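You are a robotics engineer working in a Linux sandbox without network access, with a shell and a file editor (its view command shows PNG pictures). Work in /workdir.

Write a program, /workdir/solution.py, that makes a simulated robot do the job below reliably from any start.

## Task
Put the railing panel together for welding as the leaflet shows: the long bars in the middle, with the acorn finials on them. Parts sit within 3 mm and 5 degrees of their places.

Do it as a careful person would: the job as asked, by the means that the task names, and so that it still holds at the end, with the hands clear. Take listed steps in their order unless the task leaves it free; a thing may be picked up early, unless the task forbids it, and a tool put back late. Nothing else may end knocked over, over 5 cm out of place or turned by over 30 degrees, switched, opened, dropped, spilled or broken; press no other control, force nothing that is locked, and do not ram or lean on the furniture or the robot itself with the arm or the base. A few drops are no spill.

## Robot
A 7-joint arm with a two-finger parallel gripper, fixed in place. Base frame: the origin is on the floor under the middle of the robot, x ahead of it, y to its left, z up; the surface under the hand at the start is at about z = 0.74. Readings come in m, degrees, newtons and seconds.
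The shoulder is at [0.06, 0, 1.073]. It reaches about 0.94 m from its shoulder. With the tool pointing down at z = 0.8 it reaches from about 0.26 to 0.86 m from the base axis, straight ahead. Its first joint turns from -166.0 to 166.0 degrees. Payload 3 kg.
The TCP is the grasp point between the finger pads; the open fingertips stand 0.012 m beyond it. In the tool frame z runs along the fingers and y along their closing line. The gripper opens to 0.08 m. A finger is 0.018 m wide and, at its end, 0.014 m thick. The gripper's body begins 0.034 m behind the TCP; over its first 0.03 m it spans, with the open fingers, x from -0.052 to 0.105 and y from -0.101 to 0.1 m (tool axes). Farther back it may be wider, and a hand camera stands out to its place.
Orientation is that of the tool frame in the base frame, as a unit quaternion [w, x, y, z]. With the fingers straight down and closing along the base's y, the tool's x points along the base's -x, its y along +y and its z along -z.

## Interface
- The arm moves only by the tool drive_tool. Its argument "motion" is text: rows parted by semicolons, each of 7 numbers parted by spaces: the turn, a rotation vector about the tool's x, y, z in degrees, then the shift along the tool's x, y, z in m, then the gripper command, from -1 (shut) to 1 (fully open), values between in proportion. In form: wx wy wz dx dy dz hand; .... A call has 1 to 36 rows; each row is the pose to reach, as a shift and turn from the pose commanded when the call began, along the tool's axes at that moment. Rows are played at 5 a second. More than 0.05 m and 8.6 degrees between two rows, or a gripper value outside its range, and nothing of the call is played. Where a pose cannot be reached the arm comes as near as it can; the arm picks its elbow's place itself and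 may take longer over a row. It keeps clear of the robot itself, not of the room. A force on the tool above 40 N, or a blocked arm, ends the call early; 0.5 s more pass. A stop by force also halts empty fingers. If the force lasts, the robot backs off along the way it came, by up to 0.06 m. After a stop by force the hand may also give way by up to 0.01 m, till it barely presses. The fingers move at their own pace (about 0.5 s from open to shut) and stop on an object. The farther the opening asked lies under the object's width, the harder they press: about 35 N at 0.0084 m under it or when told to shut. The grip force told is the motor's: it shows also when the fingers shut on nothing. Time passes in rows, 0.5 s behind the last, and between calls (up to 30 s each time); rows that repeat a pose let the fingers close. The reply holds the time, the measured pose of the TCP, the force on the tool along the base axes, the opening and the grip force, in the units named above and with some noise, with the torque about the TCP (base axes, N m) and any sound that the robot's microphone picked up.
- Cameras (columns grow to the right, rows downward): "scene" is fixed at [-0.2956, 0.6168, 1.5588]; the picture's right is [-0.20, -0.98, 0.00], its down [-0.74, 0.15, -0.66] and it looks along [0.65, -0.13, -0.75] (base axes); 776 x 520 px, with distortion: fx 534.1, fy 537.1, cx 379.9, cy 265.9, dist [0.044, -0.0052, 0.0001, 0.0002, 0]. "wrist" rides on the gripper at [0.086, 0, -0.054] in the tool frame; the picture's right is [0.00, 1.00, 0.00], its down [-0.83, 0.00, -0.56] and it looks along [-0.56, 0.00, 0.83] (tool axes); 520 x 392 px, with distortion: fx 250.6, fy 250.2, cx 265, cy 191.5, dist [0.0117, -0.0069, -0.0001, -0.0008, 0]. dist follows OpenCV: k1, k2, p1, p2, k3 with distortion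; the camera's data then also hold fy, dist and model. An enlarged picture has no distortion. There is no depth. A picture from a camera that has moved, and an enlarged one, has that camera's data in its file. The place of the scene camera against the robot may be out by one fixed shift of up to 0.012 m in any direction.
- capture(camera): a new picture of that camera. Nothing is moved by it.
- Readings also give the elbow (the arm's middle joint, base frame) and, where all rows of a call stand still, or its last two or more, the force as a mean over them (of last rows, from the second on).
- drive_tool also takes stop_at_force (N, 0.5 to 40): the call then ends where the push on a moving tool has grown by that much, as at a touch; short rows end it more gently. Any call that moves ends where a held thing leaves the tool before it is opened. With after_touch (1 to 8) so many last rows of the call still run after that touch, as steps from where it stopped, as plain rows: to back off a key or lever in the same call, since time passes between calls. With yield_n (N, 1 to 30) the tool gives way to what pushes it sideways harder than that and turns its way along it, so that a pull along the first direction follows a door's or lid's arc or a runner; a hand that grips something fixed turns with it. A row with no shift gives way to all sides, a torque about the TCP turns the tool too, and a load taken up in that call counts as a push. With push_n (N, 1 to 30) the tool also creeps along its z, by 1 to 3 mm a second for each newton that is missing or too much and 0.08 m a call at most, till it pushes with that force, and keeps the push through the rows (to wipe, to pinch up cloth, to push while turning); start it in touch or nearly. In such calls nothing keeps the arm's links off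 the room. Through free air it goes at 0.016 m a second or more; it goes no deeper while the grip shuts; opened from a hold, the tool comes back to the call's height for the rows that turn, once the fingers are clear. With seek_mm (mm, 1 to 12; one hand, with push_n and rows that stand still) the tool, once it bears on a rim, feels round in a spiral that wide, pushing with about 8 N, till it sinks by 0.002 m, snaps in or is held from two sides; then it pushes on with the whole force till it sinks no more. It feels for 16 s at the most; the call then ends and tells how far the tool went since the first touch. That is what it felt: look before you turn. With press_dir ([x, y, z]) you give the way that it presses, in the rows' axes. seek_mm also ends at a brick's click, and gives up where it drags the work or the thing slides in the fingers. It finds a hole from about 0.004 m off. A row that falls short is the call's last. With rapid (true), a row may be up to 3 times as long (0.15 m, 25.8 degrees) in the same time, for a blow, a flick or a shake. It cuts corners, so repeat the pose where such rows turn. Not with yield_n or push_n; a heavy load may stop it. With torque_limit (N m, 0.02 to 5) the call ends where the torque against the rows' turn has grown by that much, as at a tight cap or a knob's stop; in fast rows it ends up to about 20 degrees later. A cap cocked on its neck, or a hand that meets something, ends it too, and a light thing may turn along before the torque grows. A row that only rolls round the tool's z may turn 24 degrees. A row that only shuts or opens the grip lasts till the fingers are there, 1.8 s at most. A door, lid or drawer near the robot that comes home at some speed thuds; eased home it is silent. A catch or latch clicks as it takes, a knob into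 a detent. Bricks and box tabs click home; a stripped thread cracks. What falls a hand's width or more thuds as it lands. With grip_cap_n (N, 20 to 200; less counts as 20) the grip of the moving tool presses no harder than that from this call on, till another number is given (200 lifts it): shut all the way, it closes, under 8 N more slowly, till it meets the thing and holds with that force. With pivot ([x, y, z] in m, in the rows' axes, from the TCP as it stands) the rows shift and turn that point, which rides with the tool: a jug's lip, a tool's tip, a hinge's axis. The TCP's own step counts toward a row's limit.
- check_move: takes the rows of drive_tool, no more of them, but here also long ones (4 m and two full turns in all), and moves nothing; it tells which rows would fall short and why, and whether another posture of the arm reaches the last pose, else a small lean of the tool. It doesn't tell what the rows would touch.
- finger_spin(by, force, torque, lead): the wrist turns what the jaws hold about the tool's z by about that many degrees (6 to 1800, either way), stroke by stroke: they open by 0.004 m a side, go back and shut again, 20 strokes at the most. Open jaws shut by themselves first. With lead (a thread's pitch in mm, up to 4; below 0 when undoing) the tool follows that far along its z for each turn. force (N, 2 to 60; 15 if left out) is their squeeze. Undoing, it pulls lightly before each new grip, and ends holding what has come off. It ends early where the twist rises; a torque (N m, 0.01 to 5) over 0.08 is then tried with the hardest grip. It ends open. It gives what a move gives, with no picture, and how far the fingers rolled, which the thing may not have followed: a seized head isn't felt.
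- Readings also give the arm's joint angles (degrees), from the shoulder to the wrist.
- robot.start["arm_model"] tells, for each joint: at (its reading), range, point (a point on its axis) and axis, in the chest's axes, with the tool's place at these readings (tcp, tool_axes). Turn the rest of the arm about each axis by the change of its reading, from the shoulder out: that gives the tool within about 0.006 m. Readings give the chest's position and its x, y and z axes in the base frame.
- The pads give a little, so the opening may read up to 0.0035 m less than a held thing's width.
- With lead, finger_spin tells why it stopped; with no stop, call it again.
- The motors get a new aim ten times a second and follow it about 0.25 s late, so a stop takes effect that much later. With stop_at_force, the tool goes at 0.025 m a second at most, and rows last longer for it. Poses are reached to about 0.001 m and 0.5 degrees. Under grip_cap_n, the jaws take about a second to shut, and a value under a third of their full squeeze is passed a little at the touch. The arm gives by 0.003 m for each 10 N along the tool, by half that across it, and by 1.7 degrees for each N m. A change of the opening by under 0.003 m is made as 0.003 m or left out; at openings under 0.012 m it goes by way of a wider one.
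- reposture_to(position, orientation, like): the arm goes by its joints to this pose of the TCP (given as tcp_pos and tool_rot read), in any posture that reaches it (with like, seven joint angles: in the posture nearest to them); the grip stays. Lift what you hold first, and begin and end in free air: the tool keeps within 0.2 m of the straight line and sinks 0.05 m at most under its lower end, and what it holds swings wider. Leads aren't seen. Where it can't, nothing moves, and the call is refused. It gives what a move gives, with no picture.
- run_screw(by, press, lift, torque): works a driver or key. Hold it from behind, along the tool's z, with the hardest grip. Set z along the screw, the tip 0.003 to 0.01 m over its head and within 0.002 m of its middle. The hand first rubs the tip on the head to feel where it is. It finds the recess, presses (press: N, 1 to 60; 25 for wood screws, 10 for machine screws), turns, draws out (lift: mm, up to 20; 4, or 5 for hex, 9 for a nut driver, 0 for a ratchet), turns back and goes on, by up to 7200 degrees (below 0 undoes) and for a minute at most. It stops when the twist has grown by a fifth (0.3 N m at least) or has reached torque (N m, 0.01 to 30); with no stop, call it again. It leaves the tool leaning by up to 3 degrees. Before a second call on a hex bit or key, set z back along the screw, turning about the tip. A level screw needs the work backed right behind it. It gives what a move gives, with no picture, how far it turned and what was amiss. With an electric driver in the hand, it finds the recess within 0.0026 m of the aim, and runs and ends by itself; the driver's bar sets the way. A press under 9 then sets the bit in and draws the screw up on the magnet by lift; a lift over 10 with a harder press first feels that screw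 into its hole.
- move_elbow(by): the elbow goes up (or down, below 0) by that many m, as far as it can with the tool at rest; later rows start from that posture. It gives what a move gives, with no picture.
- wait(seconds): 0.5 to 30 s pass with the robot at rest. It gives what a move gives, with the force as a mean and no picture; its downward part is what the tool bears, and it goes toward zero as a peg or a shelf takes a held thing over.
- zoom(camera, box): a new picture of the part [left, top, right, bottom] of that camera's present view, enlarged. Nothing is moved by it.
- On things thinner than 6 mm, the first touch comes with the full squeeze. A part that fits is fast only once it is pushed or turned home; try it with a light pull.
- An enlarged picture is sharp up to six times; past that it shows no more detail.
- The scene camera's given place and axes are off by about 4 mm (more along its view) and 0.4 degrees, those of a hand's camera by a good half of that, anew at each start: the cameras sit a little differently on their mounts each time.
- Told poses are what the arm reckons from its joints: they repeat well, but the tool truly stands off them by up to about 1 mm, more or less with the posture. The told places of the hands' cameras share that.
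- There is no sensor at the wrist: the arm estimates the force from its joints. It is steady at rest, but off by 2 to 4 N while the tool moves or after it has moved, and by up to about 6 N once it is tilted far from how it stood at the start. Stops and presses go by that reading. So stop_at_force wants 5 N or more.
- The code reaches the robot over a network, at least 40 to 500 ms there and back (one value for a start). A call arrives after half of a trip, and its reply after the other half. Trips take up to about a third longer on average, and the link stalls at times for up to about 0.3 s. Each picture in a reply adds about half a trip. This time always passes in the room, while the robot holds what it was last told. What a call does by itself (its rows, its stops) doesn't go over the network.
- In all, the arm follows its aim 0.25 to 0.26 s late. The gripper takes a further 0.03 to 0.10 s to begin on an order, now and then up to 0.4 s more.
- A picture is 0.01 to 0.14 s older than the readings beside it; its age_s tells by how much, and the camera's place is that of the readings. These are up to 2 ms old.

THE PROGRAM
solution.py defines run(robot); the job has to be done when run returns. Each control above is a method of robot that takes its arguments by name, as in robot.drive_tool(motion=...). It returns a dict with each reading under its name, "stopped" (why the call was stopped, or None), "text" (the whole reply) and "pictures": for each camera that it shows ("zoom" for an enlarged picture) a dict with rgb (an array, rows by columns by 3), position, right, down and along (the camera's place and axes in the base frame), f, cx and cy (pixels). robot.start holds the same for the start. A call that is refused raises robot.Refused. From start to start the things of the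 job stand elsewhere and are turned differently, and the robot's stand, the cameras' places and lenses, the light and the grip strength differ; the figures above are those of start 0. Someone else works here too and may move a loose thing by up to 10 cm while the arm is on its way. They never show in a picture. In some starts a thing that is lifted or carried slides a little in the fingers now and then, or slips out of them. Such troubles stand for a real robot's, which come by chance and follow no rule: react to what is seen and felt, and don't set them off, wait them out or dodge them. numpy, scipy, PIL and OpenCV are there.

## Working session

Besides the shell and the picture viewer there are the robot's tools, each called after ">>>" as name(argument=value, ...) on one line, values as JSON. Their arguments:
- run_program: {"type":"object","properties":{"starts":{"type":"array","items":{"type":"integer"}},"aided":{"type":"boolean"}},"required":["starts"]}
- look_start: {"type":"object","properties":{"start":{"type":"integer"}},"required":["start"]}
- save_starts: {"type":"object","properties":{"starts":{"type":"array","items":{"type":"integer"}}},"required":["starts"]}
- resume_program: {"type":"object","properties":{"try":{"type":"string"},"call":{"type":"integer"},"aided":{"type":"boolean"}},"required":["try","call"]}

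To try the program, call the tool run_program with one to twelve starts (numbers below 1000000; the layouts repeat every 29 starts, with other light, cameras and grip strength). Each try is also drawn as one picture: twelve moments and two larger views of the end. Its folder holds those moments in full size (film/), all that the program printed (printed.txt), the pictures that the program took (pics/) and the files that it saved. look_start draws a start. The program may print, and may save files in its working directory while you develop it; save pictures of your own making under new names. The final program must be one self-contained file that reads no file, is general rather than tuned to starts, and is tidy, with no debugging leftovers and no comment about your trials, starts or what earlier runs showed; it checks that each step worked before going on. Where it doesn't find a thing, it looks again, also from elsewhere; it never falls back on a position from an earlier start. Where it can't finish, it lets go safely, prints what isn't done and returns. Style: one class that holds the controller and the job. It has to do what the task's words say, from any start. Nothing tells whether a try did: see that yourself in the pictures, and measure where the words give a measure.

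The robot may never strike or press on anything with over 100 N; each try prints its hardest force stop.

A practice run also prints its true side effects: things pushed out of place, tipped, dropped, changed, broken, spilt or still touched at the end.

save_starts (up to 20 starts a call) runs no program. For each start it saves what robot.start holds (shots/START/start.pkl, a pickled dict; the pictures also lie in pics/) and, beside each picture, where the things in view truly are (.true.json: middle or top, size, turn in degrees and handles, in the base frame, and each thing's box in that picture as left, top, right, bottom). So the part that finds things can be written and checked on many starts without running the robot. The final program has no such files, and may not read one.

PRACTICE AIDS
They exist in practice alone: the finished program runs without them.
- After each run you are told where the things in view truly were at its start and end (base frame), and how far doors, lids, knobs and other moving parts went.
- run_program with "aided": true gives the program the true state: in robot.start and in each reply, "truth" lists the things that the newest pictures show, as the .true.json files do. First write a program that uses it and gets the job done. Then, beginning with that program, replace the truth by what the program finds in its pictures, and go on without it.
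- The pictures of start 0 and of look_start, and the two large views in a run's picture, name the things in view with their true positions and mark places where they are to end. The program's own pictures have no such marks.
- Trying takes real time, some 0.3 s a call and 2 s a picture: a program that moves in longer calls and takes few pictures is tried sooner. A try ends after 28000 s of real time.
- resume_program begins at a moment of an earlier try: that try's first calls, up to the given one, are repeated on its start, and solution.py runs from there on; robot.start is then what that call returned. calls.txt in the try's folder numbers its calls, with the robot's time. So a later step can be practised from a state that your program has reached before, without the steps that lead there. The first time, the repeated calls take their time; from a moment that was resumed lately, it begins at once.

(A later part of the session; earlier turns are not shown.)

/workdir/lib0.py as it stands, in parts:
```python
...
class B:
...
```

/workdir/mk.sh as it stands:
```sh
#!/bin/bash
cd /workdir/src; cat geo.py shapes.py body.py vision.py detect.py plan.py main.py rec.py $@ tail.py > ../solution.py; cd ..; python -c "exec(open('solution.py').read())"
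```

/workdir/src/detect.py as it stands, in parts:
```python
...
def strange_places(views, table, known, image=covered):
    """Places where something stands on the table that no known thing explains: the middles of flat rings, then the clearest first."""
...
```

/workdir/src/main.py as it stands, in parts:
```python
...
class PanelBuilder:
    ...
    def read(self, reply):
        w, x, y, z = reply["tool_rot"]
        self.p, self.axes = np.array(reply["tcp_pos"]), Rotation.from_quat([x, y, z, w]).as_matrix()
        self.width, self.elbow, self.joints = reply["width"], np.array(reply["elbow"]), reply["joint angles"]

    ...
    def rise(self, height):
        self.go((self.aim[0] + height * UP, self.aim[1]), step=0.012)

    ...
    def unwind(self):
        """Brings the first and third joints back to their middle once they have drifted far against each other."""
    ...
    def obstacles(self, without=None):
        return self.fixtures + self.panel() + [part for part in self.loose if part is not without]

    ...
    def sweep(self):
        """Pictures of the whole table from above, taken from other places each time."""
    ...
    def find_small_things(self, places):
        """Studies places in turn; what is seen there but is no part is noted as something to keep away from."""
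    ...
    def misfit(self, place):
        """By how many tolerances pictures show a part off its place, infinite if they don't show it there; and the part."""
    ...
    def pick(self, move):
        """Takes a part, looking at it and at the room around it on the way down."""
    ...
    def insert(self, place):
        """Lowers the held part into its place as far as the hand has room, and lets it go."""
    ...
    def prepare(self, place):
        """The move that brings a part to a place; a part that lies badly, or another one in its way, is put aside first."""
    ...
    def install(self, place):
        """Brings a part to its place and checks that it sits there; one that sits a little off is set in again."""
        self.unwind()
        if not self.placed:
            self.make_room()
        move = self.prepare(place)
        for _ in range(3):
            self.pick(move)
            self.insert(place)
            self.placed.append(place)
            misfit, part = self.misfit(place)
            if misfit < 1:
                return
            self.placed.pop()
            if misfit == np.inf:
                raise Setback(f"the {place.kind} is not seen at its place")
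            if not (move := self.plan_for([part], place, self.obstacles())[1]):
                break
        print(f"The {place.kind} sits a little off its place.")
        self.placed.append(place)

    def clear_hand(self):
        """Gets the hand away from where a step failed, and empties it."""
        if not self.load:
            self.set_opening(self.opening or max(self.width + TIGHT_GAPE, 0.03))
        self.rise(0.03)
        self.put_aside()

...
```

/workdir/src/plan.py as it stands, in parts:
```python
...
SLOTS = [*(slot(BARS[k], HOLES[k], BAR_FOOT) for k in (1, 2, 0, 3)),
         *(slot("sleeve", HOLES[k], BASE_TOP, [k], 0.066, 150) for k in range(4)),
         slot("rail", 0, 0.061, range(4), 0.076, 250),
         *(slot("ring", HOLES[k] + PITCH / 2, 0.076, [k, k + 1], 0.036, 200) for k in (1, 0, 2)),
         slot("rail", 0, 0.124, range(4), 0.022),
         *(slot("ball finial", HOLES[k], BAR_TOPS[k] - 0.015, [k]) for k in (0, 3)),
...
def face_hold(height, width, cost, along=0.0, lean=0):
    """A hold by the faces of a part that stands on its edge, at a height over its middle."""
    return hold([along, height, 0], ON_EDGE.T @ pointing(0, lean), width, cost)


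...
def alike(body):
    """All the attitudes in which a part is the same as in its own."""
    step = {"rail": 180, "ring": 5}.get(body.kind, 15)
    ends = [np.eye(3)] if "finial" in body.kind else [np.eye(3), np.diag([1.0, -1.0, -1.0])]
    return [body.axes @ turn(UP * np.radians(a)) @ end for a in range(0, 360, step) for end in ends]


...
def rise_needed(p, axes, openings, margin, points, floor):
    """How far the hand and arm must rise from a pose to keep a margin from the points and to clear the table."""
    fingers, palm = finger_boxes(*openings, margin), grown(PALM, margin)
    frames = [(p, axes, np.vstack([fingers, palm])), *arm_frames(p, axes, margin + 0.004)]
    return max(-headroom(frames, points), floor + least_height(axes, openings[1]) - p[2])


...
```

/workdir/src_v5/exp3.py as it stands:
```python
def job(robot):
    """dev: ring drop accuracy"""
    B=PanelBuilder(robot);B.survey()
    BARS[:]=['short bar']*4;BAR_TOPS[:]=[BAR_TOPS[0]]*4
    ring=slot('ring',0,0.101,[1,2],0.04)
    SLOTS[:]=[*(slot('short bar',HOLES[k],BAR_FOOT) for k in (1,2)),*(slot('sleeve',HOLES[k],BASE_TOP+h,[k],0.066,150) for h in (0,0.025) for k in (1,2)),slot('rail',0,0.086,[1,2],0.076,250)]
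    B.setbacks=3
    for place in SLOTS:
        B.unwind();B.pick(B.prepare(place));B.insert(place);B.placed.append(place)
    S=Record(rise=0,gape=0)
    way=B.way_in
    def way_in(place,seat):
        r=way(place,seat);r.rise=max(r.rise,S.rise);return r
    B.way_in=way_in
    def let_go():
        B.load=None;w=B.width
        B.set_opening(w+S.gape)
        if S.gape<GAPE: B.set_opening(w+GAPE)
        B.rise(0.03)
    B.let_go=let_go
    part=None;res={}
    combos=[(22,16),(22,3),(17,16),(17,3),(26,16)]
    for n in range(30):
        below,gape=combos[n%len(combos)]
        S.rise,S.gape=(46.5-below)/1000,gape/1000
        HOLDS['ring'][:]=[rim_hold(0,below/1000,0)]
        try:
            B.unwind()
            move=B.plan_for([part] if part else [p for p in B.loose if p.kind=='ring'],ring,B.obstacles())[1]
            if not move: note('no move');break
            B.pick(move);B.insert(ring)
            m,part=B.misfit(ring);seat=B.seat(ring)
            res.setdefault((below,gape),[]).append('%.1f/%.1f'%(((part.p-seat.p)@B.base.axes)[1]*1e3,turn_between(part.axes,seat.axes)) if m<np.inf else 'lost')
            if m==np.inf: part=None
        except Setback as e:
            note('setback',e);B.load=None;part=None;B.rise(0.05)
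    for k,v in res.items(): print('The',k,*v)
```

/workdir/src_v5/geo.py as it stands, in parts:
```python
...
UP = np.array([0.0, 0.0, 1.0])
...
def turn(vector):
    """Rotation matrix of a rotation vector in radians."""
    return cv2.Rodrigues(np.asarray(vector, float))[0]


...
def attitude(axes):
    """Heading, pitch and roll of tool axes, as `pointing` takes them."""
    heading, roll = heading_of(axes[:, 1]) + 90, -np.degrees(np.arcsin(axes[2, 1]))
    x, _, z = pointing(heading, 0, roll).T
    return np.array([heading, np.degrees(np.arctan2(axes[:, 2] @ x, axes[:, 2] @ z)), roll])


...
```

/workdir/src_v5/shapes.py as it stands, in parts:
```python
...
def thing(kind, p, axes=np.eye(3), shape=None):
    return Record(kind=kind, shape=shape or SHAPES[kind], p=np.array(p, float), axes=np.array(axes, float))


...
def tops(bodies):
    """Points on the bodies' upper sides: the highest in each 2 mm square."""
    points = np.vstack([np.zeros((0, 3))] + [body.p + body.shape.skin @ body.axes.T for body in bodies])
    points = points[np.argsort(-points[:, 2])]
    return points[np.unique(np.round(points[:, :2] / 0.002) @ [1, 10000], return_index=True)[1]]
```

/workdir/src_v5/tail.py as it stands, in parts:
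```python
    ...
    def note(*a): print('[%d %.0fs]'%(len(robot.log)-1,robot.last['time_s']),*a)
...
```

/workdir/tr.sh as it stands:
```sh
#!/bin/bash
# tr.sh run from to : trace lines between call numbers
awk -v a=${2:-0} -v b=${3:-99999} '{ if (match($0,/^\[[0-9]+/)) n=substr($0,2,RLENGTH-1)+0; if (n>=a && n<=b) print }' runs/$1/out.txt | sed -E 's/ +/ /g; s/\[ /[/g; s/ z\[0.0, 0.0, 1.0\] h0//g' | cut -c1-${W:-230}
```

>>> run_program(starts=[88,91,94,96,98,99])

```text
start 88: the program ran to its end; ended at 1095 s after 486 calls; force stops 0; side effects: none; picture: runs/016_start88/film.png
truly, at the start (base frame, m): railing base middle [0.456, 0.342, 0.758], turned -180.0 degrees; short round bar middle [0.198, 0.559, 0.82], turned -45.0 degrees; spacer sleeve middle [0.285, 0.503, 0.752], turned -130.0 degrees; ball finial middle [0.433, 0.678, 0.763], turned -44.0 degrees; long round bar middle [0.304, 0.665, 0.834], turned -45.0 degrees; spacer sleeve middle [0.426, 0.59, 0.752], turned 13.0 degrees; acorn finial middle [0.627, 0.459, 0.764], turned -5.0 degrees; long round bar middle [0.233, 0.594, 0.834], turned -45.0 degrees; spacer sleeve middle [0.264, 0.429, 0.752], turned 12.0 degrees; acorn finial middle [0.484, 0.616, 0.764], turned 27.0 degrees; short round bar middle [0.269, 0.629, 0.82], turned -45.0 degrees; spacer sleeve middle [0.183, 0.441, 0.752], turned -163.0 degrees; ball finial middle [0.317, 0.814, 0.763], turned 160.0 degrees; drilled rail middle [0.642, 0.184, 0.747], turned -124.0 degrees; drilled rail middle [0.835, 0.221, 0.747], turned -152.0 degrees; tube ring middle [0.579, 0.026, 0.764], turned -52.0 degrees
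truly, at the end (base frame, m): railing base middle [0.456, 0.342, 0.758], turned -180.0 degrees; short round bar middle [0.357, 0.341, 0.824], turned -91.0 degrees; spacer sleeve middle [0.556, 0.342, 0.788], turned -95.0 degrees; ball finial middle [0.357, 0.341, 0.909], turned -44.0 degrees; long round bar middle [0.423, 0.342, 0.838], turned -44.0 degrees; spacer sleeve middle [0.357, 0.341, 0.788], turned -82.0 degrees; acorn finial middle [0.489, 0.342, 0.938], turned -34.0 degrees; long round bar middle [0.49, 0.342, 0.838], turned -44.0 degrees; spacer sleeve middle [0.424, 0.342, 0.788], turned -65.0 degrees; acorn finial middle [0.424, 0.342, 0.938], turned 28.0 degrees; short round bar middle [0.555, 0.342, 0.824], turned -85.0 degrees; spacer sleeve middle [0.489, 0.342, 0.788], turned -103.0 degrees; ball finial middle [0.555, 0.342, 0.909], turned -94.0 degrees; drilled rail middle [0.456, 0.342, 0.808], turned -180.0 degrees; drilled rail middle [0.457, 0.342, 0.872], turned -180.0 degrees; tube ring middle [0.522, 0.342, 0.84], turned -180.0 degrees
Setback: the sleeve slipped out of the fingers.

start 91: the program ran to its end; ended at 850 s after 480 calls; force stops 0; side effects: none; picture: runs/016_start91/film.png
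truly, at the start (base frame, m): railing base middle [0.442, 0.292, 0.758], turned 127.0 degrees; short round bar middle [0.198, 0.559, 0.82], turned -45.0 degrees; spacer sleeve middle [0.52, 0.502, 0.752], turned 177.0 degrees; ball finial middle [0.372, 0.618, 0.763], turned -109.0 degrees; long round bar middle [0.304, 0.665, 0.834], turned -45.0 degrees; spacer sleeve middle [0.109, 0.486, 0.752], turned -106.0 degrees; acorn finial middle [0.582, 0.536, 0.764], turned 34.0 degrees; long round bar middle [0.233, 0.594, 0.834], turned -45.0 degrees; spacer sleeve middle [0.2, 0.393, 0.752], turned -177.0 degrees; acorn finial middle [0.467, 0.555, 0.764], turned -51.0 degrees; short round bar middle [0.269, 0.629, 0.82], turned -45.0 degrees; spacer sleeve middle [0.199, 0.491, 0.752], turned 150.0 degrees; ball finial middle [0.198, 0.705, 0.763], turned -15.0 degrees; drilled rail middle [0.628, 0.376, 0.747], turned -79.0 degrees; drilled rail middle [0.695, 0.2, 0.747], turned 59.0 degrees; tube ring middle [0.597, -0.013, 0.764], turned -70.0 degrees
truly, at the end (base frame, m): railing base middle [0.442, 0.292, 0.758], turned 127.0 degrees; short round bar middle [0.381, 0.371, 0.825], turned -51.0 degrees; spacer sleeve middle [0.422, 0.319, 0.788], turned -86.0 degrees; ball finial middle [0.501, 0.214, 0.909], turned -117.0 degrees; long round bar middle [0.421, 0.319, 0.839], turned -39.0 degrees; spacer sleeve middle [0.461, 0.266, 0.788], turned 155.0 degrees; acorn finial middle [0.422, 0.319, 0.938], turned -3.0 degrees; long round bar middle [0.461, 0.266, 0.839], turned -40.0 degrees; spacer sleeve middle [0.502, 0.213, 0.788], turned 161.0 degrees; acorn finial middle [0.461, 0.267, 0.938], turned -44.0 degrees; short round bar middle [0.501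, 0.213, 0.825], turned -57.0 degrees; spacer sleeve middle [0.381, 0.371, 0.788], turned -149.0 degrees; ball finial middle [0.382, 0.371, 0.909], turned -23.0 degrees; drilled rail middle [0.441, 0.292, 0.808], turned -52.0 degrees; drilled rail middle [0.441, 0.293, 0.872], turned 127.0 degrees; tube ring middle [0.481, 0.24, 0.84], turned -53.0 degrees
Setback: the rail is not where it was.

start 94: the program ran to its end; ended at 1019 s after 536 calls; force stops 0; side effects: none; picture: runs/016_start94/film.png
truly, at the start (base frame, m): railing base middle [0.489, 0.164, 0.758], turned -136.0 degrees; short round bar middle [0.198, 0.488, 0.82], turned -45.0 degrees; spacer sleeve middle [0.334, 0.196, 0.752], turned 159.0 degrees; ball finial middle [0.44, 0.515, 0.763], turned -168.0 degrees; long round bar middle [0.304, 0.594, 0.834], turned -45.0 degrees; spacer sleeve middle [0.231, 0.61, 0.752], turned 167.0 degrees; acorn finial middle [0.652, 0.345, 0.764], turned 69.0 degrees; long round bar middle [0.233, 0.523, 0.834], turned -45.0 degrees; spacer sleeve middle [0.328, 0.447, 0.752], turned -131.0 degrees; acorn finial middle [0.53, 0.4, 0.764], turned -120.0 degrees; short round bar middle [0.269, 0.559, 0.82], turned -45.0 degrees; spacer sleeve middle [0.274, 0.406, 0.752], turned -174.0 degrees; ball finial middle [0.633, 0.436, 0.763], turned 160.0 degrees; drilled rail middle [0.612, 0.136, 0.747], turned 44.0 degrees; drilled rail middle [0.69, 0.107, 0.747], turned -126.0 degrees; tube ring middle [0.656, -0.007, 0.764], turned -60.0 degrees
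truly, at the end (base frame, m): railing base middle [0.489, 0.164, 0.758], turned -136.0 degrees; short round bar middle [0.56, 0.233, 0.825], turned -37.0 degrees; spacer sleeve middle [0.417, 0.095, 0.788], turned 43.0 degrees; ball finial middle [0.418, 0.095, 0.909], turned -169.0 degrees; long round bar middle [0.465, 0.141, 0.839], turned -57.0 degrees; spacer sleeve middle [0.512, 0.186, 0.788], turned 173.0 degrees; acorn finial middle [0.513, 0.187, 0.938], turned 68.0 degrees; long round bar middle [0.513, 0.187, 0.838], turned -56.0 degrees; spacer sleeve middle [0.465, 0.141, 0.788], turned 160.0 degrees; acorn finial middle [0.465, 0.141, 0.938], turned -137.0 degrees; short round bar middle [0.417, 0.095, 0.825], turned -41.0 degrees; spacer sleeve middle [0.56, 0.232, 0.788], turned -137.0 degrees; ball finial middle [0.56, 0.232, 0.909], turned 159.0 degrees; drilled rail middle [0.489, 0.163, 0.872], turned 44.0 degrees; drilled rail middle [0.489, 0.163, 0.808], turned -136.0 degrees; tube ring middle [0.489, 0.162, 0.84], turned -136.0 degrees
Setback: the sleeve is not where it was.
Setback: the ring is not where it was.

start 96: the program ran to its end; ended at 1065 s after 526 calls; force stops 0; side effects: none; picture: runs/016_start96/film.png
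truly, at the start (base frame, m): railing base middle [0.496, -0.129, 0.758], turned -160.0 degrees; short round bar middle [0.485, 0.255, 0.82], turned -90.0 degrees; spacer sleeve middle [0.634, 0.192, 0.752], turned 179.0 degrees; ball finial middle [0.55, 0.296, 0.763], turned -62.0 degrees; long round bar middle [0.635, 0.255, 0.834], turned -90.0 degrees; spacer sleeve middle [0.55, 0.141, 0.752], turned -29.0 degrees; acorn finial middle [0.692, 0.113, 0.764], turned -15.0 degrees; long round bar middle [0.535, 0.255, 0.834], turned -90.0 degrees; spacer sleeve middle [0.387, 0.09, 0.752], turned 147.0 degrees; acorn finial middle [0.563, 0.065, 0.764], turned -110.0 degrees; short round bar middle [0.585, 0.255, 0.82], turned -90.0 degrees; spacer sleeve middle [0.419, 0.157, 0.752], turned 116.0 degrees; ball finial middle [0.748, 0.163, 0.763], turned 30.0 degrees; drilled rail middle [0.597, -0.319, 0.747], turned 180.0 degrees; drilled rail middle [0.456, -0.412, 0.747], turned 2.0 degrees; tube ring middle [0.665, -0.637, 0.764], turned 53.0 degrees
truly, at the end (base frame, m): railing base middle [0.496, -0.129, 0.758], turned -160.0 degrees; short round bar middle [0.589, -0.095, 0.824], turned -115.0 degrees; spacer sleeve middle [0.527, -0.117, 0.788], turned 139.0 degrees; ball finial middle [0.589, -0.096, 0.909], turned -87.0 degrees; long round bar middle [0.527, -0.118, 0.838], turned -85.0 degrees; spacer sleeve middle [0.589, -0.095, 0.788], turned -69.0 degrees; acorn finial middle [0.465, -0.14, 0.938], turned -10.0 degrees; long round bar middle [0.465, -0.14, 0.838], turned -130.0 degrees; spacer sleeve middle [0.464, -0.14, 0.788], turned 69.0 degrees; acorn finial middle [0.527, -0.118, 0.938], turned -90.0 degrees; short round bar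 middle [0.402, -0.162, 0.824], turned -115.0 degrees; spacer sleeve middle [0.402, -0.162, 0.788], turned 1.0 degrees; ball finial middle [0.402, -0.163, 0.909], turned 39.0 degrees; drilled rail middle [0.496, -0.129, 0.808], turned -160.0 degrees; drilled rail middle [0.495, -0.129, 0.872], turned 20.0 degrees; tube ring middle [0.558, -0.108, 0.84], turned -160.0 degrees
The ring sits a little off its place.
Setback: the ring slipped out of the fingers.

start 98: the program ran to its end; ended at 1022 s after 567 calls; force stops 0; side effects: none; picture: runs/016_start98/film.png
truly, at the start (base frame, m): railing base middle [0.535, -0.057, 0.758], turned -90.0 degrees; short round bar middle [0.485, 0.305, 0.82], turned -90.0 degrees; spacer sleeve middle [0.744, 0.101, 0.752], turned -139.0 degrees; ball finial middle [0.607, 0.269, 0.763], turned -90.0 degrees; long round bar middle [0.635, 0.305, 0.834], turned -90.0 degrees; spacer sleeve middle [0.572, 0.158, 0.752], turned 94.0 degrees; acorn finial middle [0.722, -0.021, 0.764], turned -122.0 degrees; long round bar middle [0.535, 0.305, 0.834], turned -90.0 degrees; spacer sleeve middle [0.36, -0.043, 0.752], turned -15.0 degrees; acorn finial middle [0.649, 0.065, 0.764], turned -40.0 degrees; short round bar middle [0.585, 0.305, 0.82], turned -90.0 degrees; spacer sleeve middle [0.421, -0.023, 0.752], turned 164.0 degrees; ball finial middle [0.707, 0.187, 0.763], turned 160.0 degrees; drilled rail middle [0.557, -0.296, 0.747], turned -3.0 degrees; drilled rail middle [0.479, -0.4, 0.747], turned -177.0 degrees; tube ring middle [0.36, -0.486, 0.764], turned 119.0 degrees
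truly, at the end (base frame, m): railing base middle [0.535, -0.057, 0.758], turned -90.0 degrees; short round bar middle [0.536, -0.156, 0.825], turned -134.0 degrees; spacer sleeve middle [0.535, 0.042, 0.788], turned 150.0 degrees; ball finial middle [0.535, 0.041, 0.909], turned -10.0 degrees; long round bar middle [0.535, -0.024, 0.838], turned -122.0 degrees; spacer sleeve middle [0.535, -0.09, 0.788], turned 109.0 degrees; acorn finial middle [0.537, -0.09, 0.938], turned -121.0 degrees; long round bar middle [0.536, -0.09, 0.839], turned -134.0 degrees; spacer sleeve middle [0.535, -0.024, 0.788], turned 57.0 degrees; acorn finial middle [0.535, -0.023, 0.938], turned 80.0 degrees; short round bar middle [0.535, 0.042, 0.824], turned -134.0 degrees; spacer sleeve middle [0.536, -0.156, 0.788], turned 124.0 degrees; ball finial middle [0.536, -0.156, 0.909], turned 160.0 degrees; drilled rail middle [0.535, -0.058, 0.808], turned 91.0 degrees; drilled rail middle [0.536, -0.057, 0.872], turned -89.0 degrees; tube ring middle [0.536, -0.122, 0.84], turned 90.0 degrees
Setback: the ball finial slipped out of the fingers.

start 99: the program ran to its end; ended at 967 s after 491 calls; force stops 0; side effects: none; picture: runs/016_start99/film.png
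truly, at the start (base frame, m): railing base middle [0.405, 0.382, 0.758], turned -54.0 degrees; short round bar middle [0.127, 0.559, 0.82], turned -45.0 degrees; spacer sleeve middle [0.243, 0.362, 0.752], turned 63.0 degrees; ball finial middle [0.292, 0.546, 0.763], turned -29.0 degrees; long round bar middle [0.233, 0.665, 0.834], turned -45.0 degrees; spacer sleeve middle [0.315, 0.756, 0.752], turned 92.0 degrees; acorn finial middle [0.38, 0.632, 0.764], turned -151.0 degrees; long round bar middle [0.163, 0.594, 0.834], turned -45.0 degrees; spacer sleeve middle [0.294, 0.274, 0.752], turned -139.0 degrees; acorn finial middle [0.453, 0.645, 0.764], turned 52.0 degrees; short round bar middle [0.198, 0.629, 0.82], turned -45.0 degrees; spacer sleeve middle [0.284, 0.331, 0.752], turned 109.0 degrees; ball finial middle [0.472, 0.531, 0.763], turned 35.0 degrees; drilled rail middle [0.761, 0.261, 0.747], turned -47.0 degrees; drilled rail middle [0.657, 0.129, 0.747], turned -130.0 degrees; tube ring middle [0.516, 0.164, 0.764], turned -108.0 degrees
truly, at the end (base frame, m): railing base middle [0.405, 0.382, 0.758], turned -54.0 degrees; short round bar middle [0.464, 0.302, 0.825], turned -53.0 degrees; spacer sleeve middle [0.464, 0.302, 0.788], turned -20.0 degrees; ball finial middle [0.464, 0.301, 0.909], turned -23.0 degrees; long round bar middle [0.385, 0.409, 0.838], turned -38.0 degrees; spacer sleeve middle [0.346, 0.461, 0.788], turned -29.0 degrees; acorn finial middle [0.385, 0.409, 0.938], turned -159.0 degrees; long round bar middle [0.424, 0.356, 0.838], turned -39.0 degrees; spacer sleeve middle [0.385, 0.408, 0.788], turned 139.0 degrees; acorn finial middle [0.424, 0.356, 0.938], turned 58.0 degrees; short round bar middle [0.346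, 0.462, 0.824], turned -54.0 degrees; spacer sleeve middle [0.424, 0.356, 0.788], turned -5.0 degrees; ball finial middle [0.346, 0.461, 0.909], turned 56.0 degrees; drilled rail middle [0.405, 0.381, 0.872], turned -53.0 degrees; drilled rail middle [0.405, 0.382, 0.808], turned -53.0 degrees; tube ring middle [0.446, 0.329, 0.84], turned -52.0 degrees
Setback: the sleeve is not where it was.
```

```bash
cd /workdir && grep -h "misfit ring" runs/016_*/out.txt | sed -E 's/ +/ /g' | cut -c1-120; W=170 ./tr.sh 016_start96 300 440 | grep -v "study\|^ [a-z]" | grep -A40 "= ring" | head -52; grep -h thuds runs/016_*/out.txt
```

```text
[337 764s] misfit ring 0.77 [0.55, 0.55] [ 0.3 2.3 -0.1] [ 0. -0. -1.2]
[357 810s] misfit ring 0.31 [0.56, 0.57] [-0.9 -0.1 0. ] [ 0. -0. -0.3]
[377 857s] misfit ring 0.49 [0.56, 0.56] [-1.3 0.5 0.6] [ 0. 0. -0.3]
[329 589s] misfit ring 0.32 [0.71, 0.7] [-0.4 -0.4 0.8] [ 0. -0. -0.2]
[351 631s] misfit ring 0.38 [0.68, 0.69] [ 0.7 -0.9 -0.2] [-0. -0. 0.]
[371 666s] misfit ring 0.46 [0.74, 0.74] [-0.2 1.3 0.5] [ 0. -0. -1.1]
[383 748s] misfit ring 0.65 [0.68, 0.68] [-1.2 -1.3 0.8] [-0. -0. -0.2]
[410 792s] misfit ring 0.31 [0.73, 0.71] [ 0.5 -0.3 0.7] [-0. 0. -0.3]
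[430 832s] misfit ring 0.24 [0.62, 0.61] [-0.2 -0.3 0.6] [-0. -0. -0.6]
[315 641s] misfit ring 1.29 [0.35, 0.69] [ 0.2 -3.8 0.7] [ 0. -0. 0.3]
[335 680s] misfit ring 0.55 [0.67, 0.68] [-0.3 -1.6 0.1] [-0. 0. 0.1]
[420 859s] misfit ring 0.61 [0.67, 0.67] [-0.7 -1.3 1.1] [0. 0. 0.5]
[333 589s] misfit ring 0.38 [0.71, 0.71] [-0.3 0.6 0.9] [ 0. -0. 0.2]
[353 624s] misfit ring 0.33 [0.71, 0.71] [ 0.8 -0.1 0.6] [-0. 0. -0.3]
[373 661s] misfit ring 0.25 [0.71, 0.7] [ 0. -0.5 0.5] [-0. 0. 1.3]
[343 698s] misfit ring 0.5 [0.71, 0.7] [ 1.4 -0.5 0.3] [-0. 0. 0.6]
[363 735s] misfit ring 0.62 [0.71, 0.71] [-0.4 -1.7 0.5] [-0. -0. 1.5]
[383 772s] misfit ring 0.78 [0.72, 0.72] [-0.3 -2.3 0.5] [ 0. -0. 1.]
[315 641s] ===== ring -0.066
[315 641s] pick ring [431. -290.7 764. ] z[-0.12, 0.99, 0.0] h97 att [186.9 10. -0. ] grip [0. 19. 0.] rel [200. -5. 0.] 0.006 0.028
[321 655s] feel True [0.1 -0.4 0.1] [-0.3, -1.3, 1.3]
[323 658s] gripped 0.0196 [0.95, 0.95, 0.96, 0.96]
[327 662s] load [-0.2 0.4 0.2] [0. -0.1 -0. ] True 0.9
[327 662s] base [0. -0.1 0.5] 0.00 tips [0. 0. 0.] [0.83, 0.7, 0.0]
[327 662s] release [200. -4.9 -0. ] 0.006 0.0278
[329 670s] feel True [-0.2 -0.2 0.1] [-0.2, -2.1, -0.2]
[335 680s] misfit ring 0.55 [0.67, 0.68] [-0.3 -1.6 0.1] [-0. 0. 0.1]
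[335 680s] ===== ring 0.066
[335 680s] pick ring [666.2 -637.3 764. ] z[-0.79, 0.61, 0.0] h143 att [142.6 -33. -5. ] grip [-3. 0. 13.] rel [241.6 -33. -0. ] 0.003 0
[341 697s] feel True [-0.2 -0.3 0.2] [0.4, -0.2, 1.8]
[343 700s] gripped 0.0478 [0.94, 0.95, 0.89, 0.89]
[343 700s] set down ring [657.9 -323.8 764. ] z[0.48, 0.88, 0.0] h62
[346 707s] load [-1.3 -0. 1.1] [0.1 -0.8 0. ] True 0.83
[349 712s] feel True [-0.1 0.1 0.7] [0.5, -0.6, 3.0]
[351 715s] pick ring [657.9 -323.8 764. ] z[0.48, 0.88, 0.0] h62 att [151.6 -0. -0. ] grip [0. 19. 0.] rel [200. 10. 0.] 0.006 0.02
[357 727s] feel True [0.6 0.4 0.1] [-0.1, -1.6, 1.1]
[359 730s] gripped 0.0198 [0.56, 0.95, 0.98, 0.98]
Setback: the ring slipped out of the fingers.
[400 820s] survey cpu 80 missing {} ['leaflet', 'tray', 'rack', [495.0, -720.0], [519.0, -732.0]] base [497.3 -129.4 739.8] z[0.0, 0.0, 1.0] h20
[400 820s] ===== ring 0.066
[400 820s] pick ring [630.8 -254.4 764. ] z[-0.01, 1.0, 0.0] h91 att [180.8 10. -0. ] grip [0. 19. 0.] rel [199.9 10. 0. ] 0.006 0.02
[406 833s] feel True [0.7 0. -0.2] [-0.4, -2.1, 0.8]
[408 836s] gripped 0.0196 [0.92, 0.92, 0.95, 0.95]
[412 841s] load [1.3 -0.1 0.7] [1.1 0.2 -0.1] True 0.79
[412 841s] base [-0.8 0.3 -0.6] 0.03 tips [0. 0. 0.] [0.76, 0.81, 0.0]
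[412 841s] release [199.7 9.8 -1.1] 0.006 0.0185
[414 848s] feel True [0.7 -0. -0.1] [-0.6, -0.1, 1.2]
[420 859s] misfit ring 0.61 [0.67, 0.67] [-0.7 -1.3 1.1] [0. 0. 0.5]
[420 859s] ===== rail 0.0
[420 859s] pick rail [457. -411.9 747.5] z[0.0, 0.0, 1.0] h2 att [181.7 0. -0. ] grip [0. 0. 7.2] rel [200. 0. -0.] 0.003 0.008
[426 872s] feel True [-0.2 0.4 -0.2] [-0.5, -0.5, 1.9]
[428 875s] gripped 0.0299 [0.73, 0.73, 0.75, 0.75]
[430 878s] base [-0.3 0. 0.7] 0.01 tips [-0.1 1.3 0. ] [0.9, 0.15, 0.75, 0.86, 0.9]
[432 882s] load [-1. -0.2 1.3] [-0. -1.1 0.1] True 0.75
[432 882s] release [200.1 1.1 0. ] 0.003 0.0073
[434 888s] feel True [0.7 -0.4 -0.1] [0.1, -0.9, -1.2]
[435 888s] load [-0. 0.8 1.9] [0.1 0.9 0. ] True 0.82
[486 1095s] thuds [(179, 'line_up')]
[480 850s] thuds []
[536 1018s] thuds []
[526 1065s] thuds []
[567 1022s] thuds []
[491 967s] thuds []
```

```bash
cd /workdir && cat > t43.py <<'E'
import re,glob,sys
for f in sorted(sum((glob.glob('runs/%s_*/out.txt'%r) for r in sys.argv[1:]),[])):
    last={}
    for l in open(f):
        l=re.sub(r' +',' ',l.strip())
        for k in ('release','feel','load','base','====='):
            if '] '+k in l: last[k]=l.split(k,1)[1]
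        if 'misfit ring' in l and 'inf' not in l:
            print(f[5:16],last['====='][5:],'|',last['release'],'|',last['load'].split('True')[0],'|',last['feel'],'|',l.split('] ',2)[2])
E
python t43.py 016 | sed 's/\[ /[/g'; python t43.py 011 012 | awk -F'|' '{print $2,$5}' | sed 's/\[ /[/g' | awk '{printf "%s ", $0; if (NR%2==0) print ""}'
```

```text
016_start88  0.0 |  [180.5 -0.4 -0.5] 0.003 0.0282 |  [0.8 -0.7 -0.9] [0.5 5.4 -0. ]  |  True [-0.1 0.7 0. ] [0.8, 0.3, 1.1] | [0.3 2.3 -0.1] [0. -0. -1.2]
016_start88  -0.066 |  [0.7 10.1 0.8] 0.006 0.0191 |  [0. 0.5 0.5] [-0.8 -5.1 0.1]  |  True [0.4 0.4 0. ] [-0.2, 0.1, 1.0] | [-0.9 -0.1 0. ] [0. -0. -0.3]
016_start88  0.066 |  [180.5 10.1 0.1] 0.006 0.0191 |  [-0.7 -0.2 0.6] [-0.1 -0.1 0. ]  |  True [0.2 0. -0.4] [-0.4, 0.1, 1.4] | [-1.3 0.5 0.6] [0. 0. -0.3]
016_start91  0.0 |  [-52.9 0.2 -0.2] 0.003 0.028 |  [0.3 -0.4 -0.3] [0.2 -0.2 -0. ]  |  True [-0.3 -0.1 0.3] [0.5, -1.9, -1.0] | [-0.4 -0.4 0.8] [0. -0. -0.2]
016_start91  -0.066 |  [-52.8 -14.9 -0.1] 0.006 0.0216 |  [-0.6 -0.1 -0.1] [0.1 -0.1 -0. ]  |  True [0.2 0. -0.4] [0.5, 0.0, -1.5] | [0.7 -0.9 -0.2] [-0. -0. 0.]
016_start91  0.066 |  [-52.5 13. 0.9] 0.006 0.0214 |  [1.2 0.4 -1.2] [-0.9 2.1 0.1]  |  True [0.5 0.1 0.3] [0.7, -0.7, 1.3] | [-0.2 1.3 0.5] [0. -0. -1.1]
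016_start94  0.0 |  [223.9 -0.1 -0.9] 0.003 0.0284 |  [-1.3 -1.2 -0.9] [0.9 0.1 -0.1]  |  True [-0.1 -0.2 -0.4] [0.0, 0.3, 0.1] | [-1.2 -1.3 0.8] [-0. -0. -0.2]
016_start94  -0.066 |  [223.9 -5.1 0.5] 0.006 0.0272 |  [-0.3 -0.3 0.5] [-0.1 -0. 0. ]  |  True [-0.4 0.4 -0.4] [-0.2, 1.1, 0.0] | [0.5 -0.3 0.7] [-0. 0. -0.3]
016_start94  0.066 |  [223.9 9.9 0. ] 0.006 0.0198 |  [-0.3 -0.4 0.2] [-0. 0.1 -0. ]  |  True [0.2 -0.7 0.2] [0.0, -0.1, 1.3] | [-0.2 -0.3 0.6] [-0. -0. -0.6]
016_start96  0.0 |  [200. -0.1 0. ] 0.003 0.0268 |  [0.4 0.3 0.7] [-0. 0.1 0. ]  |  True [-0.2 0.1 0.1] [-0.4, -0.8, 2.6] | [0.2 -3.8 0.7] [0. -0. 0.3]
016_start96  -0.066 |  [200. -4.9 -0. ] 0.006 0.0278 |  [-0.2 0.4 0.2] [0. -0.1 -0. ]  |  True [-0.2 -0.2 0.1] [-0.2, -2.1, -0.2] | [-0.3 -1.6 0.1] [-0. 0. 0.1]
016_start96  0.066 |  [199.7 9.8 -1.1] 0.006 0.0185 |  [1.3 -0.1 0.7] [1.1 0.2 -0.1]  |  True [0.7 -0. -0.1] [-0.6, -0.1, 1.2] | [-0.7 -1.3 1.1] [0. 0. 0.5]
016_start98  0.0 |  [-89.6 -0.1 -0. ] 0.003 0.0276 |  [0. 0.1 -0.1] [0. 0.1 -0. ]  |  True [0. -0.3 -0.6] [2.5, 1.5, -2.1] | [-0.3 0.6 0.9] [0. -0. 0.2]
016_start98  -0.066 |  [90.5 9.9 0.3] 0.006 0.0199 |  [-0.1 -0.1 0.1] [-0.3 0.1 0. ]  |  True [0.3 -0.2 -0.2] [-0.3, -0.1, -0.6] | [0.8 -0.1 0.6] [-0. 0. -0.3]
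016_start98  0.066 |  [-89.6 9.9 -0. ] 0.006 0.0191 |  [-0.7 0.2 1. ] [0. 0.1 0. ]  |  True [0.6 0. 0.1] [0.0, 0.9, -1.9] | [0. -0.5 0.5] [-0. 0. 1.3]
016_start99  0.0 |  [-53.6 0.1 0.4] 0.003 0.0276 |  [1. -0.5 -0. ] [-0.4 -0.1 -0. ]  |  True [-0.1 0.1 -0.5] [-0.6, -0.4, 0.6] | [1.4 -0.5 0.3] [-0. 0. 0.6]
016_start99  -0.066 |  [-53.6 -14.9 0.2] 0.006 0.0217 |  [1.1 0.2 -0.2] [-0.2 -0.1 0. ]  |  True [0.2 0.2 -0.3] [-2.0, -0.3, 0.6] | [-0.4 -1.7 0.5] [-0. -0. 1.5]
016_start99  0.066 |  [-53.5 10.2 0.1] 0.006 0.0196 |  [0.2 -0.2 -0. ] [-0.1 -0.2 -0. ]  |  True [0. 0. 0.4] [-1.1, 0.4, 0.4] | [-0.3 -2.3 0.5] [0. -0. 1.]
  [234.4 -10.1 0.5] 0.003 0.0131   [1.3 1.1 1.1] [-0. -0. 0.2]   [234.4 -11.3 -0.3] 0.006 0.0124   [-0.7 0.3 0.4] [-0. 0. -0.4] 
  [234.4 4.9 -0. ] 0.006 0.0063   [-1.2 0.2 0.9] [0. -0. 0.1]   [199.8 -10.3 -0.6] 0.0015 0.0107   [-0.5 0.2 1.1] [-0. 0. -0.1] 
  [199.8 -10.3 0.7] 0.003 0.0111   [-0.1 -0.4 0.8] [0. -0. -0.7]   [46.9 -10.1 -0.5] 0.003 0.0103   [0.8 0.2 0.2] [-0. -0. 0.1] 
  [46.6 4.6 -1.2] 0.003 0.0005   [-0.6 1.2 0.1] [0. -0. 0.3]   [226.9 4.7 0.5] 0.003 0.002   [-1.3 0.4 0. ] [0. 0. -0.4] 
  [-89.7 -10. 0. ] 0.003 0.0132   [-0.5 -0.9 0.4] [0. 0. -0.5]   [90.4 4.9 0.7] 0.003 0.0024   [1.5 0.3 0.2] [0. -0. -0.2] 
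  [-89.6 5. 0.3] 0.006 0.0059   [-0.4 -0.9 0.3] [-0. 0. 0.3]   [229.5 -10.2 -0.1] 0.0015 0.0099   [-0.4 -0.5 0.4] [-0. 0. 0.2] 
  [49.5 4.7 0. ] 0.003 0.003   [1.1 0.5 0.6] [0. 0. 0.1]   [229.6 4.8 0.5] 0.006 0.0056   [-0.4 -0.4 0.8] [0. 0. 0.1] 
  [214.4 -10.2 0.4] 0.003 0.0133   [-1.3 -0. 0.5] [-0. 0. -0.3]   [214.4 -15.3 0.1] 0.006 0.0108   [0.5 0.3 0.9] [-0. -0. -0.1] 
  [214.5 4.7 0.4] 0.006 0.0052   [0.6 0.3 0.7] [-0. -0. -0.1]   [242.7 -10.1 0.5] 0.003 0.0129   [-1.1 -0. 0.4] [-0. -0. -0.1] 
  [242.8 -15.1 0.1] 0.006 0.0111   [-0.5 -0.8 0.9] [0. -0. -0.1]   [242.7 4.9 0.5] 0.006 0.0055   [1.1 1.1 0.1] [0. 0. -0.1] 
  [-52.9 -10.3 0.5] 0.0015 0.01   [-0.4 -0.1 0.3] [-0. -0. -0.2]   [127.3 4.7 0.5] 0.003 0.0024   [1.4 0. 0.7] [-0. 0. -0.7] 
  [141.8 -10.2 0.6] 0.003 0.0123   [1.7 0. 0.3] [0. -0. 0.]   [142. 4.6 0.3] 0.003 0   [-0.2 -0.2 0.4] [-0. -0. 0.2] 
  [-38. 15. 0.1] 0.003 0.0015   [-0.2 -0.8 0.1] [0. -0. -0.2]   [-38. 15. 0.1] 0.003 0.0015   [1.9 0.3 0.4] [-0. 0. 0.] 
  [-38. 15. 0.1] 0.003 0.0015   [0.3 -0.3 0.5] [0. -0. -0.]   [142. 4.5 -0. ] 0.003 0   [2.5 0.1 0.6] [0. -0. 0.] 
  [223.9 -10. -0.6] 0.0015 0.0106   [-1.8 -0.2 1.1] [0. -0. 0.2]   [223.8 -5.3 0. ] 0.006 0.0162   [-1.3 -0.5 0.6] [-0. -0. -0.2] 
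  [224. 5. 0.5] 0.003 0.0031   [-0.5 -0.1 0.2] [0. 0. -0.4]   [-89.8 -10.1 0.3] 0.003 0.0131   [1.3 -0.5 0.4] [0. -0. 0.1] 
  [90.1 4.8 -0.3] 0.006 0.0046   [1.6 -0.9 0.9] [0. 0. -0.1]   [-89.9 4.7 -0.8] 0.003 0.002   [-0.4 0.5 0.4] [-0. 0. 0.7] 
  [-53.5 -10.2 0.8] 0.0015 0.01   [1.9 -0.9 0.5] [-0. 0. -0.2]   [126.8 4.7 0.7] 0.003 0.0022   [-0.5 -1.1 0.3] [0. -0. -0.6] 
  [-53.5 4.8 -0.3] 0.003 0.0006   [-0.8 -1.2 0.3] [0. 0. 0.3] 
```

```bash
cd /workdir && python - <<'E'
s=open('src/exp3.py').read()
s=s.replace("combos=[(22,16),(22,3),(17,16),(17,3),(26,16)]","combos=[(19,16),(19,1.3),(19,3)]").replace('range(30)','range(24)')
s=s.replace("""        B.unwind();B.pick(B.prepare(place));B.insert(place);B.placed.append(place)
""","""        for _ in range(3):
            try: B.unwind();B.pick(B.prepare(place));B.insert(place);B.placed.append(place);break
            except Setback as e: note('setback',e);B.clear_hand();B.find_small_things(strange_places(B.sweep(),B.table,B.obstacles()))
""")
s=s.replace("'%.1f/%.1f'%(((part.p-seat.p)@B.base.axes)[1]*1e3,","'%.1f/%.1f'%((part.p-seat.p)@ty*1e3,").replace("B.pick(move);B.insert(ring)","B.pick(move);B.insert(ring);ty=B.axes[:,1]")
s=s.replace("note('setback',e);B.load=None;part=None;B.rise(0.05)","note('setback',e);B.load=None;B.rise(0.05);m,part=B.misfit(ring);part=part if m<3 else None")
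open('src/exp3.py','w').write(s)
E
./mk.sh exp3.py; cat > t44.py <<'E'
exec(open('vt.py').read())
base=thing('base',[.55,0,.74],turn(UP*np.pi/2))
seat=lambda s:thing(s.kind,base.p+base.axes@s.centre,base.axes@s.axes)
for k in (9,10):
  pts=tops([base]+[seat(s) for s in SLOTS[:k]]);ring=seat(SLOTS[k])
  for below in (19,24):
    for ahead in (-16,-13,-9,-5,0,5,9,13,16):
        g=face_hold(below/1000,0.02,0,ahead/1000);out=[]
        for m in (0.003,0.0015):
            r=[(round(1e3*rise_needed(ring.p+a@g.p,a@g.axes,(.02,.036),m,pts,.74),1),round(attitude(a@g.axes)[1])) for a in alike(ring) if (a@g.axes)[2,2]<-.85]
            out.append(min(r))
        print(k,below,ahead,[(float(a),b) for a,b in out])
E
python t44.py
```

```text
9 19 -16 [(29.7, -15), (28.0, -15)]
9 19 -13 [(30.3, -15), (23.3, -10)]
9 19 -9 [(24.2, -10), (22.2, -10)]
9 19 -5 [(24.9, -5), (23.4, -5)]
9 19 0 [(27.5, 0), (26.0, 0)]
9 19 5 [(30.7, 5), (29.2, 5)]
9 19 9 [(33.5, 10), (29.2, 5)]
9 19 13 [(33.5, 10), (32.0, 10)]
9 19 16 [(33.5, 10), (32.0, 10)]
9 24 -16 [(24.9, -15), (23.1, -15)]
9 24 -13 [(19.7, -10), (15.4, -10)]
9 24 -9 [(19.6, -10), (17.5, -10)]
9 24 -5 [(19.9, -5), (18.4, -5)]
9 24 0 [(22.5, 0), (21.0, 0)]
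9 24 5 [(25.7, 5), (24.2, 5)]
9 24 9 [(28.4, 10), (24.2, 5)]
9 24 13 [(28.4, 10), (26.9, 10)]
9 24 16 [(28.4, 10), (26.9, 10)]
10 19 -16 [(13.2, 5), (8.5, 0)]
10 19 -13 [(13.2, 5), (11.6, 5)]
10 19 -9 [(16.2, 10), (11.3, 5)]
10 19 -5 [(15.5, 10), (13.7, 10)]
10 19 0 [(14.7, 10), (12.9, 10)]
10 19 5 [(16.3, 15), (14.5, 15)]
10 19 9 [(14.4, 15), (9.9, 15)]
10 19 13 [(7.9, 15), (6.3, 15)]
10 19 16 [(7.9, 15), (6.3, 15)]
10 24 -16 [(8.2, 5), (3.5, 0)]
10 24 -13 [(8.2, 5), (6.7, 5)]
10 24 -9 [(10.7, 5), (6.3, 5)]
10 24 -5 [(10.7, 10), (8.9, 10)]
10 24 0 [(9.8, 10), (8.1, 10)]
10 24 5 [(11.4, 15), (9.3, 10)]
10 24 9 [(10.4, 15), (8.6, 15)]
10 24 13 [(2.7, 15), (1.2, 15)]
10 24 16 [(2.7, 15), (1.2, 15)]
```

>>> run_program(starts=[96,99])

```text
start 96: the program ran to its end; ended at 772 s after 379 calls; force stops 0; side effects: none; picture: runs/017_start96/film.png
truly, at the start (base frame, m): railing base middle [0.496, -0.129, 0.758], turned -160.0 degrees; short round bar middle [0.485, 0.255, 0.82], turned -90.0 degrees; spacer sleeve middle [0.634, 0.192, 0.752], turned 179.0 degrees; ball finial middle [0.55, 0.296, 0.763], turned -62.0 degrees; long round bar middle [0.635, 0.255, 0.834], turned -90.0 degrees; spacer sleeve middle [0.55, 0.141, 0.752], turned -29.0 degrees; acorn finial middle [0.692, 0.113, 0.764], turned -15.0 degrees; long round bar middle [0.535, 0.255, 0.834], turned -90.0 degrees; spacer sleeve middle [0.387, 0.09, 0.752], turned 147.0 degrees; acorn finial middle [0.563, 0.065, 0.764], turned -110.0 degrees; short round bar middle [0.585, 0.255, 0.82], turned -90.0 degrees; spacer sleeve middle [0.419, 0.157, 0.752], turned 116.0 degrees; ball finial middle [0.748, 0.163, 0.763], turned 30.0 degrees; drilled rail middle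 [0.597, -0.319, 0.747], turned 180.0 degrees; drilled rail middle [0.456, -0.412, 0.747], turned 2.0 degrees; tube ring middle [0.665, -0.637, 0.764], turned 53.0 degrees
truly, at the end (base frame, m): railing base middle [0.496, -0.129, 0.758], turned -160.0 degrees; spacer sleeve middle [0.528, -0.119, 0.813], turned -179.0 degrees; long round bar middle [0.635, 0.255, 0.834], turned -90.0 degrees; spacer sleeve middle [0.527, -0.119, 0.788], turned -114.0 degrees; acorn finial middle [0.692, 0.113, 0.764], turned -15.0 degrees; spacer sleeve middle [0.465, -0.14, 0.788], turned 152.0 degrees; acorn finial middle [0.563, 0.065, 0.764], turned -110.0 degrees; short round bar middle [0.464, -0.14, 0.825], turned -84.0 degrees; spacer sleeve middle [0.464, -0.14, 0.813], turned 105.0 degrees; ball finial middle [0.748, 0.163, 0.763], turned 30.0 degrees; drilled rail middle [0.494, -0.13, 0.833], turned -160.0 degrees; drilled rail middle [0.456, -0.412, 0.747], turned 2.0 degrees; tube ring middle [0.665, -0.637, 0.764], turned 53.0 degrees; tube ring middle [0.43, -0.291, 0.764], turned 7.0 degrees; tube ring middle [0.682, -0.397, 0.764], turned 156.0 degrees; leaflet middle [0.898, -0.197, 0.873], turned -85.0 degrees
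NameError: name 'rim_hold' is not defined

start 99: the program ran to its end; ended at 412 s after 216 calls; force stops 0; side effects: none; picture: runs/017_start99/film.png
truly, at the start (base frame, m): railing base middle [0.405, 0.382, 0.758], turned -54.0 degrees; short round bar middle [0.127, 0.559, 0.82], turned -45.0 degrees; spacer sleeve middle [0.243, 0.362, 0.752], turned 63.0 degrees; ball finial middle [0.292, 0.546, 0.763], turned -29.0 degrees; long round bar middle [0.233, 0.665, 0.834], turned -45.0 degrees; spacer sleeve middle [0.315, 0.756, 0.752], turned 92.0 degrees; acorn finial middle [0.38, 0.632, 0.764], turned -151.0 degrees; long round bar middle [0.163, 0.594, 0.834], turned -45.0 degrees; spacer sleeve middle [0.294, 0.274, 0.752], turned -139.0 degrees; acorn finial middle [0.453, 0.645, 0.764], turned 52.0 degrees; short round bar middle [0.198, 0.629, 0.82], turned -45.0 degrees; spacer sleeve middle [0.284, 0.331, 0.752], turned 109.0 degrees; ball finial middle [0.472, 0.531, 0.763], turned 35.0 degrees; drilled rail middle [0.761, 0.261, 0.747], turned -47.0 degrees; drilled rail middle [0.657, 0.129, 0.747], turned -130.0 degrees; tube ring middle [0.516, 0.164, 0.764], turned -108.0 degrees
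truly, at the end (base frame, m): railing base middle [0.405, 0.382, 0.758], turned -54.0 degrees; short round bar middle [0.424, 0.355, 0.825], turned -53.0 degrees; spacer sleeve middle [0.424, 0.356, 0.788], turned -63.0 degrees; long round bar middle [0.233, 0.665, 0.834], turned -45.0 degrees; acorn finial middle [0.38, 0.632, 0.764], turned -151.0 degrees; long round bar middle [0.163, 0.594, 0.834], turned -45.0 degrees; acorn finial middle [0.453, 0.645, 0.764], turned 52.0 degrees; short round bar middle [0.385, 0.408, 0.825], turned -38.0 degrees; spacer sleeve middle [0.385, 0.408, 0.788], turned 10.0 degrees; ball finial middle [0.472, 0.531, 0.763], turned 35.0 degrees; drilled rail middle [0.405, 0.381, 0.833], turned -54.0 degrees; drilled rail middle [0.657, 0.129, 0.747], turned -130.0 degrees; tube ring middle [0.516, 0.164, 0.764], turned -108.0 degrees; tube ring middle [0.337, 0.191, 0.764], turned 83.0 degrees; tube ring middle [0.594, 0.179, 0.764], turned -82.0 degrees; leaflet middle [0.729, 0.515, 0.873], turned -40.0 degrees
NameError: name 'rim_hold' is not defined
```

```bash
cd /workdir && sed -i 's|rim_hold(0,below/1000,0)|face_hold(below/1000,0.02,0)|' src/exp3.py && ./mk.sh exp3.py && python -m pyflakes solution.py 2>&1 | head; grep -c setback runs/017_start96/out.txt; grep setback runs/017_start96/out.txt
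```

```text
python3.13: No module named pyflakes
4
[113 242s] setback the short bar slipped out of the fingers
[153 324s] setback no short bar is to be seen
[192 404s] setback no short bar is to be seen
[285 594s] setback the sleeve slipped out of the fingers
```

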